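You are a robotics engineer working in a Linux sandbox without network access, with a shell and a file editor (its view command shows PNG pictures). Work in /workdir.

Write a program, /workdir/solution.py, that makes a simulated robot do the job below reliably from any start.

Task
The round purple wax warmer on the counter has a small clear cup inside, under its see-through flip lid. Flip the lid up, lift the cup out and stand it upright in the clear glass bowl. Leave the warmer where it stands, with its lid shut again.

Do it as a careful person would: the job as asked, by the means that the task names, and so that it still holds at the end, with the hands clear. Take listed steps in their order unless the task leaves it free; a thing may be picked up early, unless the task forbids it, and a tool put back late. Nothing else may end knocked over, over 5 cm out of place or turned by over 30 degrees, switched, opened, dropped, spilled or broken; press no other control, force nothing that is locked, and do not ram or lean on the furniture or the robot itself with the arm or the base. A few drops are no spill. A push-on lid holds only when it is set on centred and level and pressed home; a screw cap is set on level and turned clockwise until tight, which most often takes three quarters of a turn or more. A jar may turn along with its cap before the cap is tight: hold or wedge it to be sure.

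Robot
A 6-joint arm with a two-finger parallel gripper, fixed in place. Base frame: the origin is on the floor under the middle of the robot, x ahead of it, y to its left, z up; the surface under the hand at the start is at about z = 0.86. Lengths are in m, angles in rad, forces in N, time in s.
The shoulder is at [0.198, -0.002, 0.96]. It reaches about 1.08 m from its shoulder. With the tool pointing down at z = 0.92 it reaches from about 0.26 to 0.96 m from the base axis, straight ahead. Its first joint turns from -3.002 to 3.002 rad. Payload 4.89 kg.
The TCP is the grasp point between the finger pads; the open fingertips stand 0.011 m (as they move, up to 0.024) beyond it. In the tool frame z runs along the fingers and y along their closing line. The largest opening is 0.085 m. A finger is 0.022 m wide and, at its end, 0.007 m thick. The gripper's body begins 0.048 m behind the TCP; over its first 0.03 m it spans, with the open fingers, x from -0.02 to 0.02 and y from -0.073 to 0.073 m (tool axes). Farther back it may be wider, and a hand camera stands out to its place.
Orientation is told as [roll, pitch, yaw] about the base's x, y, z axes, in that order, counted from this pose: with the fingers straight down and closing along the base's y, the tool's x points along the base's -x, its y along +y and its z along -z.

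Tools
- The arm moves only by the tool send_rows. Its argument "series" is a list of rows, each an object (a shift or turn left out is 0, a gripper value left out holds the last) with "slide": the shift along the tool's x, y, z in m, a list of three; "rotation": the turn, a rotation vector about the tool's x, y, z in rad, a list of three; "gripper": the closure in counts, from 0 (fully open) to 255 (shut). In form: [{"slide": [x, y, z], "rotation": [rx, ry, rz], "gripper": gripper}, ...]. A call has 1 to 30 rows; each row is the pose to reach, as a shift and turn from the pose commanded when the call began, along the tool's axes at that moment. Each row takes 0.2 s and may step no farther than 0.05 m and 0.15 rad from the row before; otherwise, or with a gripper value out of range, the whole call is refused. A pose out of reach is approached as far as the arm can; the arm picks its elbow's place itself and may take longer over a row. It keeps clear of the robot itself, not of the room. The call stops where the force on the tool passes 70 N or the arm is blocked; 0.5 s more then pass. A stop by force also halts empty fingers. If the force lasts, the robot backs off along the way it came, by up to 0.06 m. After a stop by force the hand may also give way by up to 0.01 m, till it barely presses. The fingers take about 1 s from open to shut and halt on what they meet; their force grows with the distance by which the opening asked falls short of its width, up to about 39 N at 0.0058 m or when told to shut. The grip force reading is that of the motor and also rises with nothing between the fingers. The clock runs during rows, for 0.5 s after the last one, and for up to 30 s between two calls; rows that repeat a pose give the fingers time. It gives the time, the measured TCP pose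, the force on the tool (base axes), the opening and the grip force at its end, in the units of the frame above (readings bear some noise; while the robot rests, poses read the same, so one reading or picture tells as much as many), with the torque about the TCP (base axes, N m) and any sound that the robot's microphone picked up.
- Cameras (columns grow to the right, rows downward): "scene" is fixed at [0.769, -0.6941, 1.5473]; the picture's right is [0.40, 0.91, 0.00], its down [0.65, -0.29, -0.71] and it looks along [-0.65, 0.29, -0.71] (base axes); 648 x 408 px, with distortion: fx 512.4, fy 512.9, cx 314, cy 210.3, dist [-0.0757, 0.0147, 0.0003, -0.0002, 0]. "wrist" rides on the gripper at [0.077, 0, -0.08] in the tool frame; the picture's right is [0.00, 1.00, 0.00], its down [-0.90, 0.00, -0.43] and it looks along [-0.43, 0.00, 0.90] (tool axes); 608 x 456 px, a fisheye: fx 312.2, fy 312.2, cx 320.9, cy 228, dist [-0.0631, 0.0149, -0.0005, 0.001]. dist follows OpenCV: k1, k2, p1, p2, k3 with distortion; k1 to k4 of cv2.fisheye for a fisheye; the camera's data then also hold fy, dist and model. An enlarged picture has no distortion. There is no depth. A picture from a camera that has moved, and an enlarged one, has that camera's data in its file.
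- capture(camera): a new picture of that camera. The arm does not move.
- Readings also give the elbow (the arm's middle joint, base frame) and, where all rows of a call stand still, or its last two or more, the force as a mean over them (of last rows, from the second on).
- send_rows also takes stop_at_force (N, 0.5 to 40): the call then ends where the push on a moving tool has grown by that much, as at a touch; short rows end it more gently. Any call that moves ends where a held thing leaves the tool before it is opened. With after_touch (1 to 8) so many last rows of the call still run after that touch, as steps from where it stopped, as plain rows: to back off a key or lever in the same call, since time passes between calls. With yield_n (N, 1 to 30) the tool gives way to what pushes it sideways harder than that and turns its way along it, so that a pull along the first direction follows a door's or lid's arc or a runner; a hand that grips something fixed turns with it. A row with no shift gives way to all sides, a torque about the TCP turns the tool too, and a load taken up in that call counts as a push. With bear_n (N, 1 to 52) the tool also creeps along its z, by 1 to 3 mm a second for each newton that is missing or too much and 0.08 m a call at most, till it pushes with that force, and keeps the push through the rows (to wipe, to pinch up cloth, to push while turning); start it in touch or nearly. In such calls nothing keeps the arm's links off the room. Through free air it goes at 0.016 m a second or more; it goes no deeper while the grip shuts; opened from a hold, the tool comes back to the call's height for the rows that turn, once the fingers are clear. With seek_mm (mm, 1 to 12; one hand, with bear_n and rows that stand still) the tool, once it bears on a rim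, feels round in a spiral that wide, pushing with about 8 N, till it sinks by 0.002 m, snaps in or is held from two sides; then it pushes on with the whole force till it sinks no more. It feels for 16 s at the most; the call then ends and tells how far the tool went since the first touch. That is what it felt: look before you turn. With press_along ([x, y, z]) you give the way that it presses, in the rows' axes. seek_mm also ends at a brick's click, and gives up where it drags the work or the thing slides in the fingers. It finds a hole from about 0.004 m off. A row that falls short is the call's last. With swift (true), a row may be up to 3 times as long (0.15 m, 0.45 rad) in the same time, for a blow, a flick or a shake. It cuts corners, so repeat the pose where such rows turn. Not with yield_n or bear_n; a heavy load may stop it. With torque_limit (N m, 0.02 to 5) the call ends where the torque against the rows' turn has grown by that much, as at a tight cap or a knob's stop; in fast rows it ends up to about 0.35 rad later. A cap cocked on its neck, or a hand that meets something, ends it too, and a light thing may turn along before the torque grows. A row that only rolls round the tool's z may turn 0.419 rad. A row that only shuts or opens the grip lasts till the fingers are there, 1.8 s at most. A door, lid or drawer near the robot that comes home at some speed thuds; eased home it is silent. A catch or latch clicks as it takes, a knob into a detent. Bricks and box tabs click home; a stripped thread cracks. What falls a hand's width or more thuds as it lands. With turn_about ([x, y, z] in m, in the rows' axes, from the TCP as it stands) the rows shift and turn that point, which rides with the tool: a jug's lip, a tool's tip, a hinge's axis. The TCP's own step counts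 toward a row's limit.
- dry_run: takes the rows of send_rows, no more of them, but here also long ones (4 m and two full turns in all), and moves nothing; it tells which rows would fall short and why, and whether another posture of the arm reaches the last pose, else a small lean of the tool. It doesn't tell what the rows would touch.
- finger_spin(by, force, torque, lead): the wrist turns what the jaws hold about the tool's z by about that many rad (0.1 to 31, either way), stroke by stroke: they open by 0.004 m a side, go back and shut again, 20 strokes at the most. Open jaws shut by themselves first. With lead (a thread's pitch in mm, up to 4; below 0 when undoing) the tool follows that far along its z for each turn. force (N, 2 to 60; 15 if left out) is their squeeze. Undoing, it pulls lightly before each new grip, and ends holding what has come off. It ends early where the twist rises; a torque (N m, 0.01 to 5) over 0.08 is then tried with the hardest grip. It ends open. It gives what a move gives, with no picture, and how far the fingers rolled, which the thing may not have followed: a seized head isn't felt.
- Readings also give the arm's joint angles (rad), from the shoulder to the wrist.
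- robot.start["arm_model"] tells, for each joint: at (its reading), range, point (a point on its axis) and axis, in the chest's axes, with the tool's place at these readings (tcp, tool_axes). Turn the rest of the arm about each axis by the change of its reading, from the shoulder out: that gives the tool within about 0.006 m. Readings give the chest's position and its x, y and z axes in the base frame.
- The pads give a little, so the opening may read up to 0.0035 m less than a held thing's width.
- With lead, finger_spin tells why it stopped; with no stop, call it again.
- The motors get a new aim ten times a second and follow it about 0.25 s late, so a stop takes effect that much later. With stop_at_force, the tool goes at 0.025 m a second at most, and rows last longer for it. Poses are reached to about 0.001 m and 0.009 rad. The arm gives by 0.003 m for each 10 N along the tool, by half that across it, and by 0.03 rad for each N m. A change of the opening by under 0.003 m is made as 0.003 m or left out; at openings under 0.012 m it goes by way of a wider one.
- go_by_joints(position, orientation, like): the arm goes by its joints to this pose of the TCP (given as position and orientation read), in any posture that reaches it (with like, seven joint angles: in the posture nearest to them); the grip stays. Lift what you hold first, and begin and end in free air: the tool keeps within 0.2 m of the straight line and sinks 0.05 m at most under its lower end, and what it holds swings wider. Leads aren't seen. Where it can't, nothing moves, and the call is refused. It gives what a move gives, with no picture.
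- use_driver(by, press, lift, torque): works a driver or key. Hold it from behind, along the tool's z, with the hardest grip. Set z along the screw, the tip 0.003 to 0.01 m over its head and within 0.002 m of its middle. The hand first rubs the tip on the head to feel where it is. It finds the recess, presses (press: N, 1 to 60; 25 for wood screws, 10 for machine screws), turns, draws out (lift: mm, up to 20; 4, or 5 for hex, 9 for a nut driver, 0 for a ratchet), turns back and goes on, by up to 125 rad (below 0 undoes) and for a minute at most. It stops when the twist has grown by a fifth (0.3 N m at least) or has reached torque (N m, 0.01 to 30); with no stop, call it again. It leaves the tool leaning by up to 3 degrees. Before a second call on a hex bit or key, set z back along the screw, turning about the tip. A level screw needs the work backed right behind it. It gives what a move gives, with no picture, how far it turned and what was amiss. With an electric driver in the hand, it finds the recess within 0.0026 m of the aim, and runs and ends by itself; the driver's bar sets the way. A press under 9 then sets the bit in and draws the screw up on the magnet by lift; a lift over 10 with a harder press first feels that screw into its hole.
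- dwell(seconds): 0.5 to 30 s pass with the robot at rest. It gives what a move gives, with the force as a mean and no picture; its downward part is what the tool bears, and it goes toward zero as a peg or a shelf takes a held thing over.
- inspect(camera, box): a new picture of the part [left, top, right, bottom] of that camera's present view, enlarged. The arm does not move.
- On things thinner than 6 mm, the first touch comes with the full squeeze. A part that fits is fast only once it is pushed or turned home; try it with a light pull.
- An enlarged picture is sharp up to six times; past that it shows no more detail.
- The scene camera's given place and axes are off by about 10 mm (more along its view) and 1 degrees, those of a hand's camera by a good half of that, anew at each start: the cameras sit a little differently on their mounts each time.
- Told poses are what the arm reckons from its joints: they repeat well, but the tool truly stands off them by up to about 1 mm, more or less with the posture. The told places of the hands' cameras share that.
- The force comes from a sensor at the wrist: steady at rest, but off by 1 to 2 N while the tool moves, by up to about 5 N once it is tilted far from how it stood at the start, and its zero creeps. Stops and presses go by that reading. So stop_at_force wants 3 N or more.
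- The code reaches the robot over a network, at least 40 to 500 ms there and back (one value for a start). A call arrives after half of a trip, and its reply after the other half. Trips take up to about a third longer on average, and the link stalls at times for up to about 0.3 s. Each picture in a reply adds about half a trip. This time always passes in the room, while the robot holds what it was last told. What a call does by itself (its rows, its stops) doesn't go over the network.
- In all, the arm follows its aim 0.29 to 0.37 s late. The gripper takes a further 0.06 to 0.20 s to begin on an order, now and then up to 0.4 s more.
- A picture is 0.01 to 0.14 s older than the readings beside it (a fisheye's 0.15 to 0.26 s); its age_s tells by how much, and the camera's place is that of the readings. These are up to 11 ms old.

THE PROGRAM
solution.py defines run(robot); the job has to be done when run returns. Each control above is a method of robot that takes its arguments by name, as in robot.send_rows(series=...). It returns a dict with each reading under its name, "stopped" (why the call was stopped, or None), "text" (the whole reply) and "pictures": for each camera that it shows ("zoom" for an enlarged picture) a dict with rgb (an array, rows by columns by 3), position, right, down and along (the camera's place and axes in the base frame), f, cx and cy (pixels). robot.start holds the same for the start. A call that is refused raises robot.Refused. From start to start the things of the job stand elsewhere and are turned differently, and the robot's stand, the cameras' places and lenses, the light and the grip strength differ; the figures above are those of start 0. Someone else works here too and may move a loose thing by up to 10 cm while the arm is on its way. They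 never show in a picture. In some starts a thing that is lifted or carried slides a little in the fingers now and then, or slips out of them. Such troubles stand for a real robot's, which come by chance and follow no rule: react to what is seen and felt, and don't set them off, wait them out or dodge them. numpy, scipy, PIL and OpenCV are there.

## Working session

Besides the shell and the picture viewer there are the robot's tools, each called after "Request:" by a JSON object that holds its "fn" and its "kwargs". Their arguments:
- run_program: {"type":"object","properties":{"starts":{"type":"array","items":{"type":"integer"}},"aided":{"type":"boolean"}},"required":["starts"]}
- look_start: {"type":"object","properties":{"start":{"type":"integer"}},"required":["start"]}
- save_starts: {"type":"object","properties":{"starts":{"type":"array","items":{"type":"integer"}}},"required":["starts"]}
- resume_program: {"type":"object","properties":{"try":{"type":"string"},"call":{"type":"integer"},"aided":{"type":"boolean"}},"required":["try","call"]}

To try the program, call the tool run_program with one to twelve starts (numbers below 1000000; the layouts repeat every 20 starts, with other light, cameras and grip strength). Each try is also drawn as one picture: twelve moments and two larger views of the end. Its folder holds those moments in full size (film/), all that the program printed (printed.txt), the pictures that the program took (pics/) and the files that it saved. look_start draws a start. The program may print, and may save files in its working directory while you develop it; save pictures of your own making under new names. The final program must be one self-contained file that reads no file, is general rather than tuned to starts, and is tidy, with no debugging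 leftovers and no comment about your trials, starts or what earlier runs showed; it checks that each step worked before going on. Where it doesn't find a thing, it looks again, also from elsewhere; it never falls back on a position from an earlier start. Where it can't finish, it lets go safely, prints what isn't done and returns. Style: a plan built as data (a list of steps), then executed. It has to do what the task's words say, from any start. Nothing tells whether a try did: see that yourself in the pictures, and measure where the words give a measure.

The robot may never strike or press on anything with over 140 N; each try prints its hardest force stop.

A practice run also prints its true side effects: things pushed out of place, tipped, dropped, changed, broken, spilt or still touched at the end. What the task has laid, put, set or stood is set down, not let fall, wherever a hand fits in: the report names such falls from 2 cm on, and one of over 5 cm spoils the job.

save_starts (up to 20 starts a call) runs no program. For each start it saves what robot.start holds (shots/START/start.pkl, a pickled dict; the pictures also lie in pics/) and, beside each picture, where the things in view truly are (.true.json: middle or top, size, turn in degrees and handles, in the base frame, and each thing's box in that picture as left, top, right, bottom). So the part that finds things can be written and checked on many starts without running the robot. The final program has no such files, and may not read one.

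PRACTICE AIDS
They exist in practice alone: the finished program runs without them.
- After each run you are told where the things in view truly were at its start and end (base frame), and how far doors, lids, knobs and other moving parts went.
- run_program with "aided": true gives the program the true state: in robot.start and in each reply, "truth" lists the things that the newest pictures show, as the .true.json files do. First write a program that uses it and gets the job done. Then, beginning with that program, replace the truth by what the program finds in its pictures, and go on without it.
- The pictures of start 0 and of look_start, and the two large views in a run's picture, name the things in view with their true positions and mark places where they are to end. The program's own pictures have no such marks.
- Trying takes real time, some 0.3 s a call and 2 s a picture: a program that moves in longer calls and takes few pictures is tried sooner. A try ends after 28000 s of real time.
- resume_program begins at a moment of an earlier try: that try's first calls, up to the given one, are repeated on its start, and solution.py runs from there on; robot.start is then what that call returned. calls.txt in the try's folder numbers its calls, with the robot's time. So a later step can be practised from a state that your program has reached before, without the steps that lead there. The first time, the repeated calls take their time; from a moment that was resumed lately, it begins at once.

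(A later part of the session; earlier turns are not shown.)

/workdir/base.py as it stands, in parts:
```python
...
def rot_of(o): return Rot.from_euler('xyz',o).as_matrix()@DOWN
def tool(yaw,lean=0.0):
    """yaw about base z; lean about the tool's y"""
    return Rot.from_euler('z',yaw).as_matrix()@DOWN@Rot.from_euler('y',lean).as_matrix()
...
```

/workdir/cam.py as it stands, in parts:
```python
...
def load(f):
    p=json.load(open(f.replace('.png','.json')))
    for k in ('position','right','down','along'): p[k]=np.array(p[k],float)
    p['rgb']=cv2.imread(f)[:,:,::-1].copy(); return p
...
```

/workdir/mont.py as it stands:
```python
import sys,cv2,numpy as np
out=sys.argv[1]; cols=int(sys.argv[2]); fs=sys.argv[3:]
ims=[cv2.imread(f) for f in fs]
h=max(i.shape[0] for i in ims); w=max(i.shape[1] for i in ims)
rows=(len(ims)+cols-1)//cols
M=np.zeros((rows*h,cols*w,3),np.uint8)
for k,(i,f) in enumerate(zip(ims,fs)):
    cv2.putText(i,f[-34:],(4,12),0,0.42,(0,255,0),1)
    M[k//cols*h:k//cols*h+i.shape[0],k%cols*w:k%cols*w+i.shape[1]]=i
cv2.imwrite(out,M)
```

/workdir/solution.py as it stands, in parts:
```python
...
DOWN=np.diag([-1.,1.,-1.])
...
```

```bash
cd /workdir; cat > kin.py <<'E'
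import pickle,numpy as np
from scipy.spatial.transform import Rotation as Rot
from scipy.optimize import least_squares
M=pickle.load(open('shots/0/start.pkl','rb'))['arm_model']
def fk(q):
    R=np.eye(3);t=np.zeros(3);pts=[]
    for a,p,q0,qq in zip(M['axis'],M['point'],M['at'],q):
        a=np.array(a);p=np.array(p); pts.append(R@p+t+[0,0,.96])
        if not a.any(): continue
        Q=Rot.from_rotvec(a/np.linalg.norm(a)*(qq-q0)).as_matrix()
        t=t+R@(p-Q@p);R=R@Q
    return R@M['tcp']+t+[0,0,.96],R@np.array(M['tool_axes']).T,pts
def ik(p,R,q0=(-1.2,.5,0,1.0,1.5,1.57,.3)):
    lo=np.array(M['range'])[:,0]-1e-6;hi=np.array(M['range'])[:,1]+1e-6
    def f(q):
        a,B,_=fk(q); return np.r_[a-p,.3*Rot.from_matrix(B@R.T).as_rotvec()]
    s=least_squares(f,q0,bounds=(lo,hi)); return s.x,np.linalg.norm(s.fun)
E
python3 - <<'E'
import json,pickle,numpy as np
exec(open('base.py').read()); from kin import *
seen={}
for i in range(20):
    T={}
    for c in ('scene','wrist'):
        for t in json.load(open(f'shots/{i}/pics/000_{c}.true.json'))['things']: T[t['name']]=t
    c=np.array(T['dose cup']['centre'])*[1,1,0]
    for n,t in T.items():
        if n not in seen and t.get('foot_top_z',[0,0])[1]>1.0: seen[n]=1; print(n,(t['centre']-c).round(3),t['size'],t['yaw'],t['foot_top_z'])
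    s=pickle.load(open(f'shots/{i}/start.pkl','rb')); w=s['pictures']['wrist']; R=rot_of(s['orientation'])
    if i%3==0: print(i,(R.T@(w['position']-s['position'])).round(4),(R.T@w['along']).round(3),w['f'],w['cx'],w['cy'],w['dist'], (s['position']-c).round(2))
Y=-np.pi/2
for p,l in (((.47,-.77,.955),0),((.47,-.77,1.0),0),((.47,-.77,1.02),0),((.47,-.77,1.03),-.15),((.47,-.87,1.11),-.6),((.47,-.87,1.13),-.65),((.47,-.87,1.13),-.75),((.47,-.72,1.08),0),((-.23,-.74,1.16),0),((.37,-.54,.955),-.9)):
    q,e=ik(np.array(p),tool(Y,l)); print(p,l,q.round(2),round(e,4))
E
```

```text
facial steamer [-0.235 -0.02   0.977] [0.26, 0.14, 0.233] -180.0 [0.86, 1.093]
brush drying rack [-0.48   0.07   0.932] [0.1, 0.2, 0.144] 180.0 [0.86, 1.004]
facial steamer plug [-0.08  -0.191  1.03 ] [0.03, 0.034, 0.032] -180.0 [1.013, 1.047]
0 [ 0.0761  0.0004 -0.0785] [-0.429  0.002  0.903] 312.2 320.9 228.0 [-0.0631  0.0149 -0.0005  0.001 ] [-0.23  0.18  1.13]
wax warmer plug [-0.01  -0.191  1.03 ] [0.03, 0.034, 0.032] -180.0 [1.013, 1.047]
hair dryer [-0.728  0.07   0.978] [0.175, 0.082, 0.213] 180.0 [0.872, 1.085]
3 [ 0.0754 -0.0001 -0.0784] [-0.429  0.     0.903] 312.2 320.9 228.0 [-0.0631  0.0149 -0.0005  0.001 ] [-0.41  0.28  1.08]
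6 [ 0.076  -0.0007 -0.0782] [-0.431  0.     0.902] 312.2 320.9 228.0 [-0.0631  0.0149 -0.0005  0.001 ] [0.08 0.59 1.16]
nail polish bottle [-0.421 -0.252  1.218] [0.027, 0.027, 0.036] 179.0 [1.2, 1.236]
nail polish cap [-0.421 -0.252  1.253] [0.017, 0.017, 0.034] 179.0 [1.236, 1.27]
hair dryer plug [-0.94  -0.191  1.03 ] [0.03, 0.034, 0.032] -180.0 [1.013, 1.047]
9 [ 0.0775 -0.0006 -0.0787] [-0.429 -0.002  0.903] 312.2 320.9 228.0 [-0.0631  0.0149 -0.0005  0.001 ] [-0.62 -0.03  1.12]
12 [ 0.0757 -0.0005 -0.0781] [-0.431 -0.     0.902] 312.2 320.9 228.0 [-0.0631  0.0149 -0.0005  0.001 ] [-0.13  0.39  1.07]
15 [ 0.0764 -0.0009 -0.0784] [-0.431  0.002  0.902] 312.2 320.9 228.0 [-0.0631  0.0149 -0.0005  0.001 ] [-0.16  0.37  1.14]
towel warmer plug [ 0.06  -0.191  1.03 ] [0.03, 0.034, 0.032] -180.0 [1.013, 1.047]
18 [ 0.0778  0.0003 -0.0785] [-0.43  -0.001  0.903] 312.2 320.9 228.0 [-0.0631  0.0149 -0.0005  0.001 ] [0.11 0.43 1.1 ]
(0.47, -0.77, 0.955) 0 [-1.24  1.05  0.    0.46  1.51  1.57  0.33] 0.0019
(0.47, -0.77, 1.0) 0 [-1.24  1.05  0.    0.35  1.41  1.57  0.33] 0.0058
(0.47, -0.77, 1.02) 0 [-1.24  1.05  0.    0.3   1.37  1.57  0.33] 0.0088
(0.47, -0.77, 1.03) -0.15 [-1.22  0.93  0.    0.54  1.61  1.62  0.35] 0.0007
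(0.47, -0.87, 1.11) -0.6 [-1.22  0.99  0.    0.43  1.99  1.76  0.29] 0.0027
(0.47, -0.87, 1.13) -0.65 [-1.22  0.97  0.    0.44  2.04  1.78  0.28] 0.0021
(0.47, -0.87, 1.13) -0.75 [-1.21  0.92  0.    0.59  2.23  1.81  0.27] 0.0002
(0.47, -0.72, 1.08) 0 [-1.22  0.91  0.    0.41  1.32  1.57  0.35] 0.0028
(-0.23, -0.74, 1.16) 0 [-2.11  0.87  0.    0.26  1.14  1.57 -0.54] 0.003
(0.37, -0.54, 0.955) -0.9 [-1.14  0.39  0.    2.15  3.39  1.91  0.28] 0.0
```

```bash
cd /workdir; python3 - <<'E'
import re
s=open('kin.py').read()
s=s[:s.index('def ik')]+'''def ik(p,R,q0=(-1.2,.5,1.0,1.5,1.57,.3)):
    rg=np.delete(np.array(M['range']),2,0)
    def f(q):
        a,B,_=fk(np.insert(q,2,0)); return np.r_[a-p,.3*Rot.from_matrix(B@R.T).as_rotvec()]
    s=least_squares(f,q0,bounds=(rg[:,0],rg[:,1]),max_nfev=2000); return s.x,np.linalg.norm(s.fun)
'''
open('kin.py','w').write(s)
E
python3 - <<'E'
exec(open('base.py').read()); from kin import *
Y=-np.pi/2
for p,l in (((.47,-.77,.955),0),((.47,-.77,1.0),0),((.47,-.77,1.02),0),((.47,-.77,1.03),-.15),((.47,-.87,1.11),-.6),((.47,-.87,1.13),-.65),((.47,-.87,1.13),-.75),((.47,-.72,1.08),0),((-.23,-.74,1.16),0),((.37,-.54,.955),-.9)):
    q,e=ik(np.array(p),tool(Y,l)); print(p,l,q.round(2),round(e,4))
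print([x.round(3) for x in fk(np.insert(q,2,0))[2]])
import pickle
for i in range(20):
    s=pickle.load(open(f'shots/{i}/start.pkl','rb')); w=s['pictures']['scene']; v=s['pictures']['wrist']; print(i,w['f'],w['rgb'].shape,w.get('model'),v['f'],v['rgb'].shape,v.get('model'),end=' | ')
E
```

```text
(0.47, -0.77, 0.955) 0 [-1.24  1.06  0.43  1.49  1.57  0.33] 0.0
(0.47, -0.77, 1.0) 0 [-1.24  1.12  0.21  1.32  1.57  0.33] 0.0
(0.47, -0.77, 1.02) 0 [-1.24  1.18  0.03  1.22  1.57  0.33] 0.0021
(0.47, -0.77, 1.03) -0.15 [-1.22  0.93  0.53  1.61  1.62  0.35] 0.0
(0.47, -0.87, 1.11) -0.6 [-1.22  1.01  0.39  1.97  1.77  0.29] 0.0
(0.47, -0.87, 1.13) -0.65 [-1.22  0.98  0.41  2.01  1.78  0.29] 0.0
(0.47, -0.87, 1.13) -0.75 [-1.21  0.92  0.59  2.23  1.81  0.27] 0.0
(0.47, -0.72, 1.08) 0 [-1.22  0.93  0.36  1.29  1.57  0.36] 0.0
(-0.23, -0.74, 1.16) 0 [-2.11  0.91  0.17  1.09  1.57 -0.54] 0.0
(0.37, -0.54, 0.955) -0.9 [-1.14  0.39  2.15  3.39  1.91  0.28] 0.0
[array([0.06, 0.  , 0.96]), array([0.185, 0.058, 0.96 ]), array([0.185, 0.058, 0.96 ]), array([ 0.134, -0.143,  1.353]), array([ 0.227, -0.344,  1.03 ]), array([ 0.342, -0.291,  1.03 ]), array([ 0.37 , -0.429,  1.043])]
0 512.4 (408, 648, 3) radial 312.2 (456, 608, 3) fisheye | 1 527.3 (408, 648, 3) radial 312.2 (456, 608, 3) fisheye | 2 525.1 (408, 648, 3) radial 312.2 (456, 608, 3) fisheye | 3 440.1 (408, 648, 3) radial 312.2 (456, 608, 3) fisheye | 4 527.3 (408, 648, 3) radial 312.2 (456, 608, 3) fisheye | 5 527.3 (408, 648, 3) radial 312.2 (456, 608, 3) fisheye | 6 489.0 (408, 648, 3) radial 312.2 (456, 608, 3) fisheye | 7 527.3 (408, 648, 3) radial 312.2 (456, 608, 3) fisheye | 8 527.3 (408, 648, 3) radial 312.2 (456, 608, 3) fisheye | 9 480.1 (408, 648, 3) radial 312.2 (456, 608, 3) fisheye | 10 527.3 (408, 648, 3) radial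 312.2 (456, 608, 3) fisheye | 11 448.9 (408, 648, 3) radial 312.2 (456, 608, 3) fisheye | 12 527.3 (408, 648, 3) radial 312.2 (456, 608, 3) fisheye | 13 527.3 (408, 648, 3) radial 312.2 (456, 608, 3) fisheye | 14 527.3 (408, 648, 3) radial 312.2 (456, 608, 3) fisheye | 15 527.3 (408, 648, 3) radial 312.2 (456, 608, 3) fisheye | 16 527.3 (408, 648, 3) radial 312.2 (456, 608, 3) fisheye | 17 527.3 (408, 648, 3) radial 312.2 (456, 608, 3) fisheye | 18 527.3 (408, 648, 3) radial 312.2 (456, 608, 3) fisheye | 19 520.7 (408, 648, 3) radial 312.2 (456, 608, 3) fisheye | 
```

```bash
cd /workdir; cat > aided.py <<'E'
import numpy as np, cv2, pickle, json
from scipy.spatial.transform import Rotation as Rot
UP=np.array([0,0,1.]); DOWN=np.diag([-1.,1.,-1.])
def rot_of(o): return Rot.from_euler('xyz',o).as_matrix()@DOWN
def tool(heading,lean=0.0):
    return Rot.from_euler('z',heading-np.pi).as_matrix()@DOWN@Rot.from_euler('y',-lean).as_matrix()
def truth(r,name):
    for t in r.get('truth',[]):
        if t['name']==name: return t
def stretch(p,R):
    w=p-0.242*R[:,2]-[0.06,0,0.96]
    a=np.arctan2(w[1],w[0])-np.arcsin(0.127/np.hypot(w[0],w[1]))
    out=np.array([np.cos(a),np.sin(a),0]); side=np.cross(UP,out)
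    link=np.cross(R[:,2],side); link/=np.linalg.norm(link)
    v=w-0.1*link
    return np.hypot(v@out,v[2])
def reachable(p,R,pivot):
    axis=np.cross(p-[0.06,0,p[2]],UP); axis/=np.linalg.norm(axis)
    for t in np.arange(0,0.8,0.02):
        Q=Rot.from_rotvec(axis*t).as_matrix()
        q=pivot+Q@(p-pivot)
        if stretch(q,Q@R)<0.805: break
    return q,Q@R
class Arm:
    def __init__(s,robot):
        s.r=robot; s.last=robot.start; s.n=0; s.seen={}; s.log=[]
    @property
    def p(s): return np.array(s.last['position'],float)
    @property
    def R(s): return rot_of(s.last['orientation'])
    def note(s,r):
        for t in r.get('truth',[]):
            c=np.array(t['centre']); n=t['name']
            if n in('glass blending bowl','wax warmer','tumbler','wax puck dish'):
                if n in s.seen and np.linalg.norm(c-s.seen[n])>0.0025: print('  MOVED',n,s.seen[n],c,'t',s.last['clock'],'tcp',s.p)
                s.seen[n]=c
        if r['stopped']: print('  stop',r['stopped'][:70],s.p)
        for l in r['text'].split('\n'):
            if 'thud' in l or 'click' in l or 'sound' in l or 'heard' in l: print('  SOUND',l)
    def path(s,poses,grip=None,step=0.04,turn=0.12,hold=0,**kw):
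        out=[];p,R=s.p,s.R
        for q,Q in poses:
            q=np.array(q,float); Q=R if Q is None else Q
            rv=Rot.from_matrix(R.T@Q).as_rotvec()
            n=max(1,int(np.ceil(max(np.linalg.norm(q-p)/step,np.linalg.norm(rv)/turn))))
            for k in range(1,n+1): out.append((p+(q-p)*k/n,R@Rot.from_rotvec(rv*k/n).as_matrix()))
            p,R=q,Q
        out+=[out[-1]]*hold
        for i in range(0,len(out),30):
            rows=[dict(slide=(s.R.T@(q-s.p)).tolist(),rotation=Rot.from_matrix(s.R.T@Q).as_rotvec().tolist()) for q,Q in out[i:i+30]]
            if grip is not None: rows[0]['gripper']=int(grip)
            s.last=s.r.send_rows(series=rows,**kw); s.note(s.last)
            if s.last['stopped']: break
        return s.last
    def go(s,p,R=None,**kw): return s.path([(p,R)],**kw)
    def grip(s,g):
        s.last=s.r.send_rows(series=[dict(gripper=int(g))]); s.note(s.last); return s.last
    def pic(s,tag,cam='wrist'):
        r=s.r.capture(camera=cam); s.note(r)
        s.log.append(dict(tag=tag,pic=r['pictures'][cam],p=s.p,R=s.R,opening=s.last['opening'],truth=r.get('truth')))
        return r
    def show(s,tag):
        r=s.last; c=truth(r,'dose cup') or {}
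        print(tag,r['clock'],r['position'],'F',r['force'],r['opening'],r['finger_force'],'lid',(truth(r,'wax warmer lid') or {}).get('now'),'cup',c.get('centre'),c.get('tilt'))
def view(target,heading,dist):
    R=tool(heading); d=R@np.array([-0.30,0,0.954])
    return reachable(target-dist*d-R@[0.077,0,-0.08],R,target)
def run(robot):
    a=Arm(robot); a.note(robot.start)
    try: job(a,robot)
    finally: pickle.dump(a.log,open('log.pkl','wb'))
def job(a,robot):
    C=np.array(truth(robot.start,'dose cup')['centre']); C[2]=0.86
    B=np.array(truth(robot.start,'glass blending bowl')['centre'])
    F=np.array([0,1.,0]); h=np.pi/2
    p=a.p; p[2]=max(p[2],1.15)
    way=[(p,a.R)]
    if p[0]>0.4: way.append((np.array([0.35,-0.3,1.15]),a.R))
    way.append((C+0.22*F+[-0.1,0,0.29],tool(h)))
    a.path(way,hold=1); a.pic('survey')
    top=C+0.095*UP
    for k,dh in enumerate((1.2,-1.2,0)):
        a.go(*view(top,h+dh,0.2),hold=1); r=a.pic('warmer')
    C=np.array(truth(r,'dose cup')['centre']); C[2]=0.86
    H=C-0.066*F+0.107*UP
    def arc(deg,r,off=0):
        t=np.radians(deg); return H+F*(np.cos(t)*r-np.sin(t)*off)+UP*(np.sin(t)*r+np.cos(t)*off)
    R=tool(h,0.9); hook=R@[-0.011,0,0.024]
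    a.path([(arc(0,0.17,0.05)-hook,R),(arc(0,0.17,-0.012)-hook,R)],grip=255,hold=1); a.pic('hook')
    a.go(arc(0,0.143,-0.012)-hook,R,stop_at_force=4); a.show('in')
    a.path([(arc(d,0.143)-hook,R) for d in np.linspace(0,102,26)]); a.show('open')
    a.path([(a.p+0.05*F,R),view(top,h,0.2)],grip=0,hold=1); a.pic('open')
    a.go(*view(top,h,0.15),hold=1); r=a.pic('well')
    K=np.array(truth(r,'dose cup')['centre'])
    R=tool(h)
    a.go([K[0],K[1],0.99],R,grip=87,hold=1); a.pic('above')
    a.go([K[0],K[1],0.956],R,stop_at_force=4); a.show('down')
    for g in (110,120,130): a.grip(g); a.show(g)
    a.pic('gripped')
    q=np.array([K[0],K[1],1.025])
    a.path([([K[0],K[1],0.99],R),reachable(q,R,q)],step=0.015,hold=1); a.show('lifted'); a.pic('lifted')
    a.go(q+0.14*F,R,step=0.025,hold=1); a.show('front'); a.pic('front')
    B=a.seen['glass blending bowl']
    a.go([B[0],B[1]-0.045,1.025],R,step=0.025,hold=1); a.show('over'); a.pic('bowl')
    B=a.seen['glass blending bowl']
    a.go([B[0],B[1],0.975],R,step=0.025,hold=1); a.show('over2'); a.pic('bowl2')
    a.go([B[0],B[1],0.925],R,step=0.015)
    a.go([B[0],B[1],0.90],R,stop_at_force=3); a.show('set')
    a.grip(95); a.show('let go')
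    a.go([B[0],B[1],0.97],R,step=0.015); a.show('left')
    a.go(*view(np.array([B[0],B[1],0.9]),h,0.17),grip=0,hold=1); a.pic('placed')
    R=tool(h,0.65); heel=R@[0.011,0,0.024]
    def shut(deg,lift=0):
        t=np.radians(deg); u=F*np.cos(t)+UP*np.sin(t)
        d=R[:,2] if t+0.65>np.pi/2 else -u
        return arc(deg,0.152,0.006)+0.014*d-heel
    a.path([([B[0],B[1],1.1],tool(h)),(C+0.1*F+0.28*UP,R),(shut(112)+0.025*UP,R)],grip=255)
    a.go(shut(112),R,stop_at_force=4); a.show('behind'); a.pic('behind','scene')
    a.path([(shut(d),R) for d in np.linspace(108,60,13)]); a.show('60')
    a.path([(shut(d),R) for d in np.linspace(56,6,13)]); a.show('6')
    a.go(shut(-2.5),R,stop_at_force=4); a.show('shut')
    a.path([(a.p+0.04*UP,R),view(top,h,0.2)],grip=0,hold=1); a.pic('shut'); a.show('end')
E
cp aided.py solution.py; python3 - <<'E'
exec(open('aided.py').read()); from kin import *
for p,l in (((.47,-.77,1.0),0),((.47,-.77,1.02),0),((.47,-.87,1.13),.65),((.47,-.77,1.03),.15)):
    R=tool(np.pi/2,l); q,e=ik(np.array(p),R); print(stretch(np.array(p),R), np.sqrt(.425**2+.392**2+2*.425*.392*np.cos(q[2])))
for dh in (1.2,-1.2,0):
    p,R=view(np.array([.47,-.77,.955]),np.pi/2+dh,.2); print(p.round(3),R[:,2].round(2),ik(p,R))
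E
```

```text
0.8135005723227384 0.8125539584570319
0.8206480251419745 0.8168757452351114
0.8006290219759131 0.7996427532698652
0.7892537517615619 0.788252486927775
[ 0.478 -0.762  1.067] [ 0.07 -0.12 -0.99] (array([-1.23008022,  0.93732134,  0.42556473,  1.50099781,  1.54844334,
       -0.85776509]), np.float64(8.320805611831663e-10))
[ 0.449 -0.766  1.065] [ 0.05 -0.09 -1.  ] (array([-1.26211844,  0.93524571,  0.42002874,  1.45388736,  1.55479918,
        1.50943918]), np.float64(5.293606757944819e-10))
[ 0.463 -0.773  1.067] [ 0.06 -0.12 -0.99] (array([-1.25121566,  0.94957906,  0.40155226,  1.48925172,  1.54849749,
        0.3210958 ]), np.float64(1.3461565792363999e-12))
```

Request:
{"fn": "run_program", "kwargs": {"starts": [0,3], "aided": true}}

```text
start 0: the program ran to its end; ended at 69 s after 45 calls; force stops 0; side effects: none; picture: runs/008_start0/film.png
truly, at the start (base frame, m): dose cup middle [0.42, -0.67, 0.934], turned 0.0 degrees; glass blending bowl middle [0.27, -0.4, 0.885], turned -169.0 degrees; wax warmer lid middle [0.42, -0.669, 0.973], turned to -0.0 degrees (shut 0.0, open 105.0); tumbler middle [0.08, -0.44, 0.908], turned 180.0 degrees; facial steamer switch middle [0.19, -0.611, 0.886], turned to -0.0 degrees (shut 0.0, open 44.0); facial steamer middle [0.185, -0.69, 0.977], turned -180.0 degrees; wax puck middle [0.403, -0.495, 0.871], turned -173.0 degrees; wax warmer dial middle [0.42, -0.569, 0.888], turned to 0.0 degrees (shut 0.0, open 140.0); makeup sponge middle [-0.04, -0.42, 0.882]; wax puck middle [0.419, -0.448, 0.871], turned -173.0 degrees; brush drying rack middle [-0.06, -0.6, 0.932], turned 180.0 degrees; wax puck dish middle [0.425, -0.47, 0.867], turned -173.0 degrees; wax warmer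 middle [0.42, -0.664, 0.912], turned -180.0 degrees; wax puck middle [0.454, -0.487, 0.871], turned -173.0 degrees; makeup sponge middle [-0.09, -0.42, 0.882]; facial steamer plug middle [0.34, -0.861, 1.03], turned -180.0 degrees
truly, at the end (base frame, m): dose cup middle [0.27, -0.4, 0.885], turned 0.0 degrees; glass blending bowl middle [0.27, -0.4, 0.885], turned -169.0 degrees; wax warmer lid middle [0.42, -0.669, 0.973], turned to -0.0 degrees (shut 0.0, open 105.0); wax warmer middle [0.42, -0.664, 0.912], turned -180.0 degrees; wax warmer plug middle [0.41, -0.861, 1.03], turned -180.0 degrees; towel warmer plug middle [0.48, -0.861, 1.03], turned -180.0 degrees; facial steamer plug middle [0.34, -0.861, 1.03], turned -180.0 degrees; wax warmer cord middle [0.413, -0.822, 0.906]; wax warmer dial middle [0.42, -0.569, 0.888], turned to 0.0 degrees (shut 0.0, open 140.0); towel warmer cord middle [0.531, -0.825, 0.894]; facial steamer cord middle [0.281, -0.824, 0.887]; wax puck middle [0.403, -0.495, 0.871], turned -173.0 degrees; wax puck middle [0.454, -0.487, 0.871], turned -173.0 degrees; facial steamer middle [0.185, -0.69, 0.977], turned -180.0 degrees; wax puck dish middle [0.425, -0.47, 0.867], turned -173.0 degrees; facial steamer switch middle [0.19, -0.611, 0.886], turned to -0.0 degrees (shut 0.0, open 44.0)
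truly, parts that move: wax warmer lid turns from 0 (shut) to 105 (open) degrees: -0 at the start, -0 to 101.9 on the way, -0 at the end; facial steamer switch turns from 0 (shut) to 44 (open) degrees: -0 at the start, -0 to -0 on the way, -0 at the end; wax warmer dial turns from 0 (shut) to 140 (open) degrees: 0 at the start, 0 to 0 on the way, 0 at the end; towel warmer door turns from 0 (shut) to 110 (open) degrees: 0 at the start, 0 to 0 on the way, 0 at the end; top left counter drawer slides from 0 (shut) to 359 (open) mm: 0 at the start, 0 to 0 on the way, 0 at the end
in 19.6 [0.42, -0.5677, 0.9621] F [1.5, -1.6, 1.3] 0.0 25.9 lid -0.0 cup [0.42, -0.67, 0.934] 0
open 25.5 [0.4198, -0.7397, 1.1126] F [0.9, -0.9, 1.4] 0.0 25.5 lid 101.9 cup [0.42, -0.67, 0.934] 0
down 33.4 [0.42, -0.6694, 0.9556] F [-0.4, -0.3, -0.1] 0.0564 0.0 lid 101.9 cup [0.42, -0.67, 0.934] 0
110 34.4 [0.42, -0.6694, 0.9557] F [-0.5, -0.4, 0.0] 0.0484 0.1 lid 101.9 cup [0.42, -0.67, 0.934] 0
120 35.9 [0.4198, -0.6704, 0.9561] F [-0.1, -0.3, -0.5] 0.0475 17.7 lid 101.9 cup [0.42, -0.67, 0.934] 0
130 37.3 [0.4198, -0.6704, 0.9561] F [-0.4, -0.4, -0.8] 0.0475 23.8 lid 101.9 cup [0.42, -0.67, 0.934] 0
lifted 39.5 [0.4201, -0.6694, 1.0249] F [-0.8, -0.6, -0.8] 0.0475 23.9 lid 101.9 cup [0.42, -0.669, 1.003] 0
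front 41.6 [0.4194, -0.5309, 1.0241] F [-0.5, -0.4, -0.8] 0.0475 23.5 lid 101.9 cup [0.419, -0.531, 1.002] 0
over 44.0 [0.27, -0.4445, 1.0252] F [-0.6, -0.2, -0.6] 0.0475 23.8 lid 101.9 cup [0.27, -0.444, 1.003] 0
over2 45.6 [0.2695, -0.4002, 0.9755] F [-0.5, -0.3, -0.6] 0.0475 23.0 lid 101.9 cup [0.269, -0.4, 0.954] 1
  stop stopped in row 1: the force on the tool changed by as much as was aske [ 0.2698 -0.4003  0.907 ]
set 48.9 [0.2698, -0.4003, 0.907] F [-0.2, -0.6, -0.5] 0.0475 23.6 lid 101.9 cup [0.27, -0.4, 0.885] 0
let go 50.0 [0.2699, -0.4003, 0.907] F [-0.2, -0.3, -0.7] 0.0532 0.1 lid 101.9 cup [0.27, -0.4, 0.885] 0
left 51.6 [0.2698, -0.3999, 0.9702] F [-1.2, -0.5, -0.8] 0.0532 0.1 lid 101.9 cup [0.27, -0.4, 0.885] 0
behind 58.3 [0.42, -0.8019, 1.1199] F [-0.1, -1.1, 0.8] 0.0 30.6 lid 101.9 cup [0.27, -0.4, 0.885] 0
60 61.7 [0.4192, -0.6677, 1.1161] F [0.6, -1.4, 0.7] 0.0 30.0 lid 60.5 cup [0.27, -0.4, 0.885] 0
6 65.0 [0.4203, -0.5931, 1.014] F [0.4, -1.5, 1.1] 0.0 30.9 lid 6.7 cup [0.27, -0.4, 0.885] 0
  stop stopped in row 1: the force on the tool changed by as much as was aske [ 0.4193 -0.593   0.9976]
  SOUND heard: thud
shut 66.6 [0.4193, -0.593, 0.9976] F [0.7, -1.4, 1.8] 0.0 29.1 lid -0.0 cup [0.27, -0.4, 0.885] 0
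end 69.2 [0.4202, -0.6872, 1.0653] F [0.3, -0.7, -0.3] 0.0848 0.0 lid -0.0 cup [0.27, -0.4, 0.885] 0

start 3: the program ran to its end; ended at 72 s after 45 calls; force stops 0; side effects: none; picture: runs/008_start3/film.png
truly, at the start (base frame, m): dose cup middle [0.47, -0.77, 0.934], turned 0.0 degrees; glass blending bowl middle [0.293, -0.519, 0.885], turned 157.0 degrees; wax warmer lid middle [0.47, -0.769, 0.973], turned to -0.0 degrees (shut 0.0, open 105.0); tumbler middle [0.13, -0.54, 0.908], turned 180.0 degrees; makeup sponge middle [0.01, -0.52, 0.882]; makeup sponge middle [-0.04, -0.52, 0.882]; brush drying rack middle [-0.01, -0.7, 0.932], turned 180.0 degrees; powder brush middle [-0.17, -0.53, 0.867], turned -90.0 degrees; foundation brush middle [-0.17, -0.49, 0.866], turned -90.0 degrees; facial steamer switch middle [0.24, -0.711, 0.886], turned to -0.0 degrees (shut 0.0, open 44.0); facial steamer middle [0.235, -0.79, 0.977], turned -180.0 degrees; hair dryer middle [-0.258, -0.7, 0.978], turned 180.0 degrees; hair dryer stand middle [-0.27, -0.7, 0.897], turned 180.0 degrees
truly, at the end (base frame, m): dose cup middle [0.294, -0.519, 0.885], turned 0.0 degrees; glass blending bowl middle [0.293, -0.519, 0.885], turned 157.0 degrees; wax warmer lid middle [0.47, -0.769, 0.973], turned to -0.0 degrees (shut 0.0, open 105.0); wax warmer middle [0.47, -0.764, 0.912], turned 180.0 degrees; wax warmer plug middle [0.46, -0.961, 1.03], turned -180.0 degrees; towel warmer plug middle [0.53, -0.961, 1.03], turned -180.0 degrees; facial steamer plug middle [0.39, -0.961, 1.03], turned -180.0 degrees; wax warmer dial middle [0.47, -0.669, 0.888], turned to 0.0 degrees (shut 0.0, open 140.0); wax warmer cord middle [0.463, -0.922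, 0.906]; towel warmer cord middle [0.581, -0.925, 0.894]; wax puck middle [0.453, -0.595, 0.871], turned -173.0 degrees; facial steamer cord middle [0.331, -0.924, 0.887]; wax puck middle [0.504, -0.587, 0.871], turned -173.0 degrees; facial steamer middle [0.235, -0.79, 0.977], turned -180.0 degrees; wax puck dish middle [0.475, -0.57, 0.867], turned -173.0 degrees; facial steamer switch middle [0.24, -0.711, 0.886], turned to -0.0 degrees (shut 0.0, open 44.0)
truly, parts that move: wax warmer lid turns from 0 (shut) to 105 (open) degrees: -0 at the start, -0 to 101.5 on the way, -0 at the end; facial steamer switch turns from 0 (shut) to 44 (open) degrees: -0 at the start, -0 to -0 on the way, -0 at the end; wax warmer dial turns from 0 (shut) to 140 (open) degrees: 0 at the start, 0 to 0 on the way, 0 at the end; towel warmer door turns from 0 (shut) to 110 (open) degrees: 0 at the start, 0 to 0 on the way, 0 at the end; top left counter drawer slides from 0 (shut) to 359 (open) mm: 0 at the start, 0 to 0 on the way, 0 at the end
in 20.7 [0.4695, -0.6676, 0.9607] F [1.7, 2.8, -0.2] 0.0 17.3 lid -0.0 cup [0.47, -0.77, 0.934] 0
open 26.7 [0.47, -0.8394, 1.1142] F [1.9, 2.6, -0.7] 0.0 16.1 lid 101.5 cup [0.47, -0.77, 0.934] 0
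down 34.4 [0.4699, -0.7698, 0.9557] F [0.0, -0.2, -0.1] 0.0564 0.1 lid 101.5 cup [0.47, -0.77, 0.934] 0
110 35.7 [0.4699, -0.7698, 0.9557] F [0.0, 0.1, -0.1] 0.0484 0.0 lid 101.5 cup [0.47, -0.77, 0.934] 0
120 37.3 [0.4699, -0.7698, 0.9557] F [0.0, 0.0, 0.2] 0.0476 3.6 lid 101.5 cup [0.471, -0.77, 0.934] 0
130 38.4 [0.4699, -0.7698, 0.9559] F [0.3, 0.0, 0.5] 0.0476 18.9 lid 101.5 cup [0.471, -0.77, 0.934] 0
lifted 40.7 [0.4698, -0.7699, 1.0249] F [0.8, 0.5, -0.5] 0.0476 19.5 lid 101.5 cup [0.472, -0.772, 1.003] 5
front 42.9 [0.4699, -0.6304, 1.0241] F [0.3, 0.2, -0.4] 0.0476 19.5 lid 101.5 cup [0.47, -0.63, 1.003] 0
over 45.7 [0.2927, -0.5641, 1.0247] F [-0.1, 0.1, -0.5] 0.0476 19.5 lid 101.5 cup [0.293, -0.565, 1.003] 0
over2 47.3 [0.2927, -0.5192, 0.9754] F [0.0, -0.4, -0.3] 0.0476 19.0 lid 101.5 cup [0.293, -0.52, 0.954] 0
  stop stopped in row 1: the force on the tool changed by as much as was aske [ 0.2932 -0.519   0.9068]
set 50.7 [0.2932, -0.519, 0.9068] F [-0.4, 0.2, 0.2] 0.0476 19.5 lid 101.5 cup [0.294, -0.519, 0.885] 0
let go 52.5 [0.2932, -0.519, 0.9068] F [0.1, 0.3, -0.1] 0.0532 0.0 lid 101.5 cup [0.294, -0.519, 0.885] 0
left 54.2 [0.2933, -0.519, 0.9699] F [0.3, -0.1, -0.9] 0.0532 0.0 lid 101.5 cup [0.294, -0.519, 0.885] 0
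behind 60.9 [0.4691, -0.8942, 1.1286] F [1.4, 1.7, -0.2] 0.0 16.4 lid 101.5 cup [0.294, -0.519, 0.885] 0
60 64.5 [0.47, -0.7676, 1.116] F [1.4, 1.0, -0.6] 0.0 16.9 lid 60.4 cup [0.294, -0.519, 0.885] 0
6 67.8 [0.4708, -0.6938, 1.0131] F [1.3, 1.9, 0.4] 0.0 16.3 lid 6.6 cup [0.294, -0.519, 0.885] 0
  stop stopped in row 1: the force on the tool changed by as much as was aske [ 0.4701 -0.692   0.9972]
  SOUND heard: thud
shut 69.5 [0.4701, -0.692, 0.9972] F [1.3, 1.7, 0.4] 0.0 11.3 lid -0.0 cup [0.294, -0.519, 0.885] 0
end 71.6 [0.4629, -0.7734, 1.0673] F [-0.1, 1.0, -0.4] 0.0853 0.0 lid -0.0 cup [0.294, -0.519, 0.885] 0
```

```bash
cd /workdir; ls runs/008_start3; python3 mont.py m.png 4 $(ls runs/008_start3/pics/*.png | tail -n 16); python3 -c "
import cv2; m=cv2.imread('m.png'); cv2.imwrite('m.png',cv2.resize(m,None,fx=.75,fy=.75,interpolation=cv2.INTER_AREA))"
```

```text
calls.txt
film
film.png
log.pkl
pics
printed.txt
solution.py
```

View /workdir/m.png

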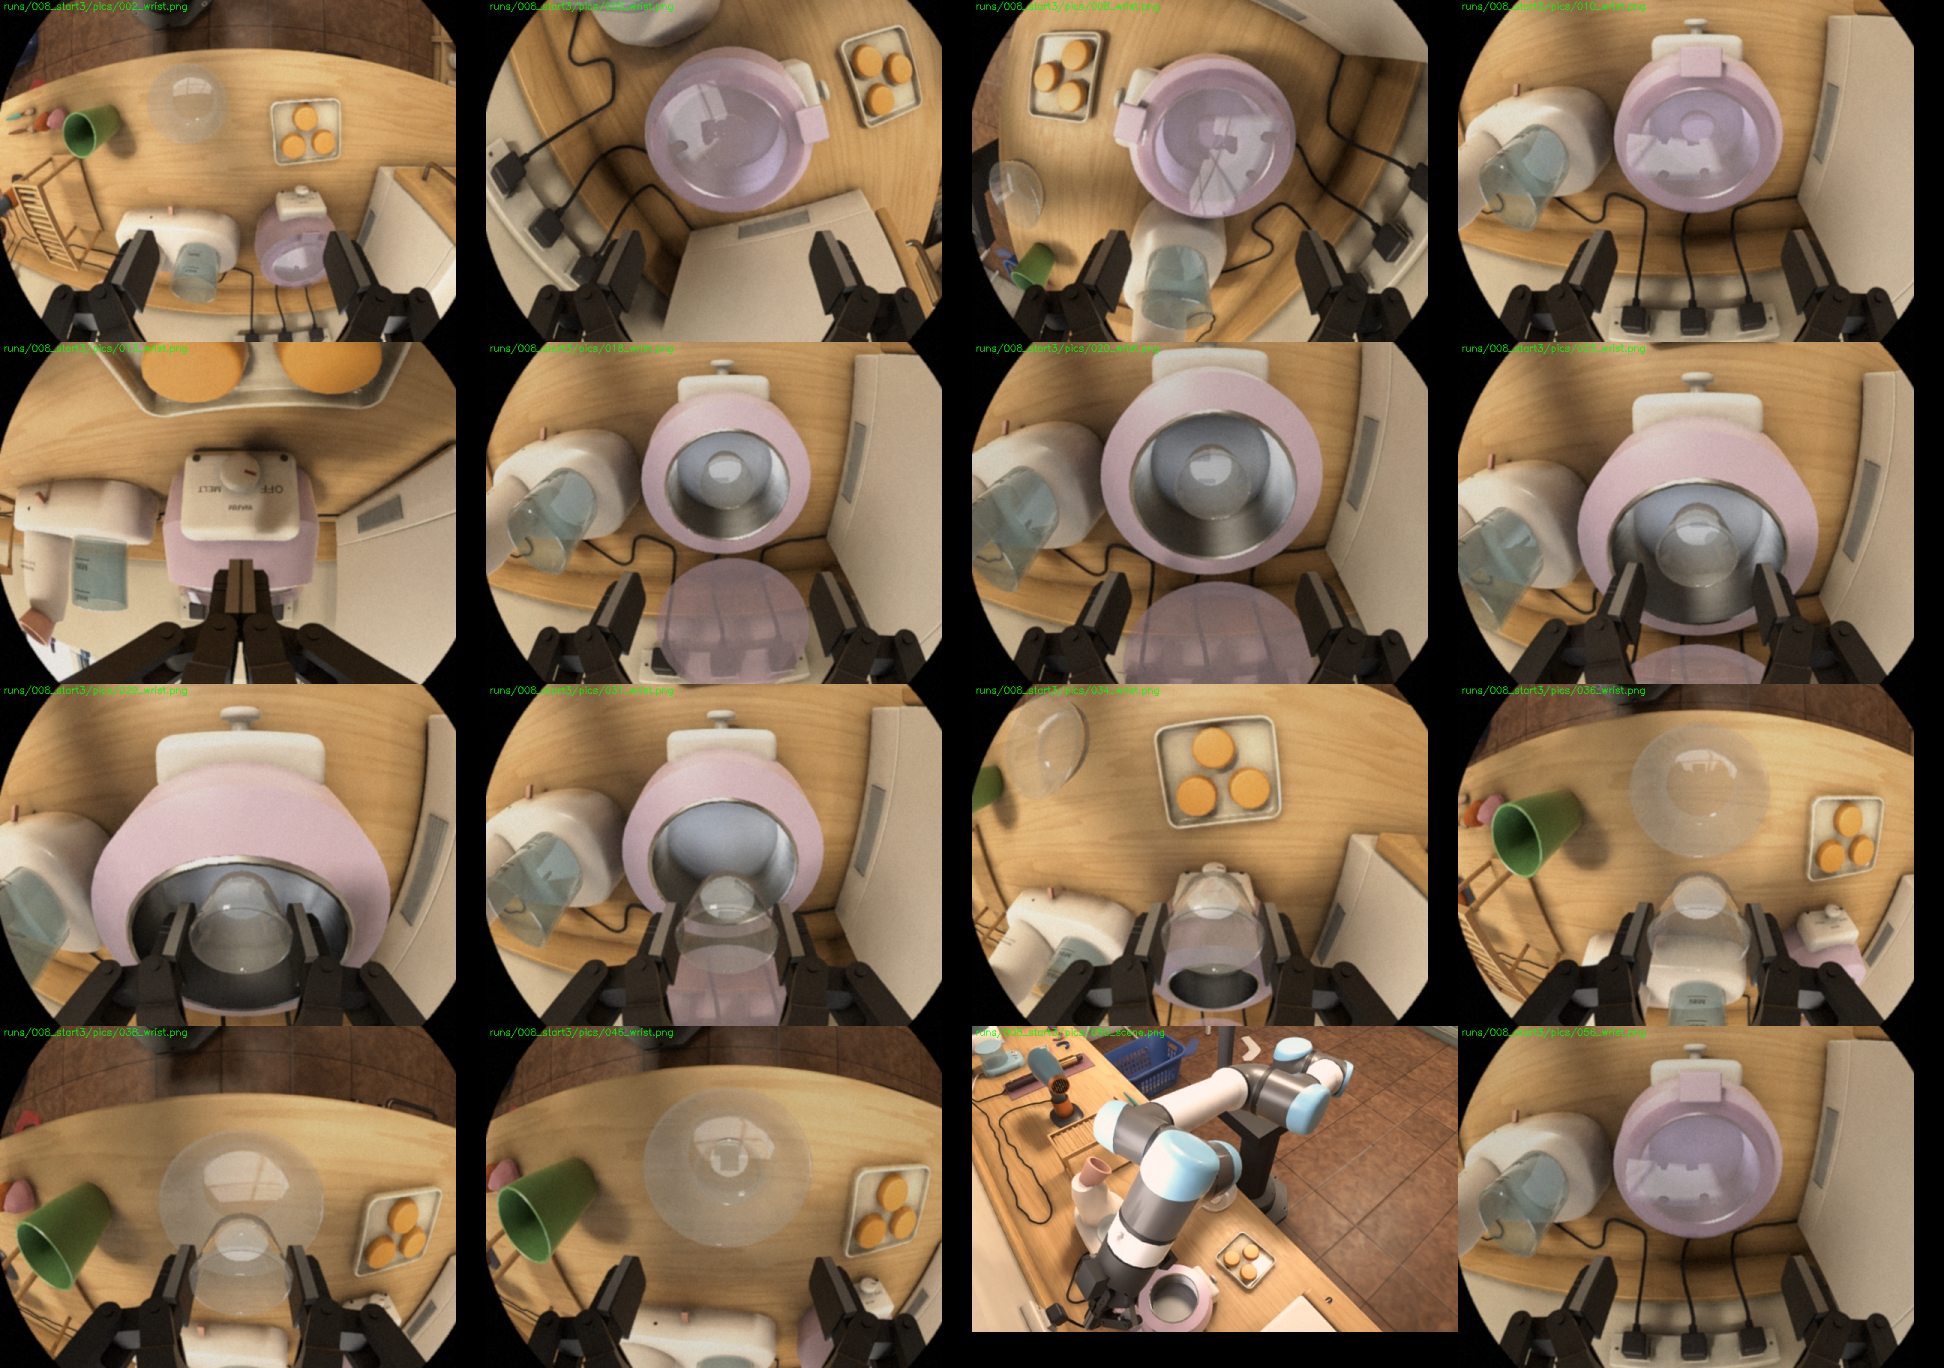

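```bash
cd /workdir; python3 - <<'E'
s=open('aided.py').read()
s=s.replace("        print(tag,r['clock']","        if tag in ('lifted','front','over','over2','set','shut'): print(tag,r['clock'],r['position'][2],r['opening'],r['finger_force'],(np.array(c.get('centre',[0,0,0]))-s.p).round(3),c.get('tilt'))\n        if 0: print(tag,r['clock']")
s=s.replace("        if r['stopped']: print('  stop',r['stopped'][:70],s.p)","        if r['stopped'] and 'as was asked' not in r['stopped']: print('  stop',r['stopped'],s.p)")
s=s.replace("R=tool(h,0.65); heel","R=tool(h,0.72); heel").replace("t+0.65>","t+0.72>").replace("shut(112)+0.025*UP","shut(109)+0.025*UP").replace("a.go(shut(112),R,stop_at_force=4)","a.go(shut(109),R,stop_at_force=4)").replace("np.linspace(108,60,13)","np.linspace(105,60,13)")
s=s.replace("np.linspace(56,6,13)","np.linspace(56,3,14)").replace("a.go(shut(-2.5),R,stop_at_force=4)","a.go(shut(-2.5),R,step=0.0008,stop_at_force=4)")
s=s.replace("; a.pic('behind','scene')","").replace("; a.pic('hook')","").replace("; a.pic('gripped')","").replace("a.pic('gripped')","")
open('aided.py','w').write(s)
E
cp aided.py solution.py
```

```text
(no output)
```

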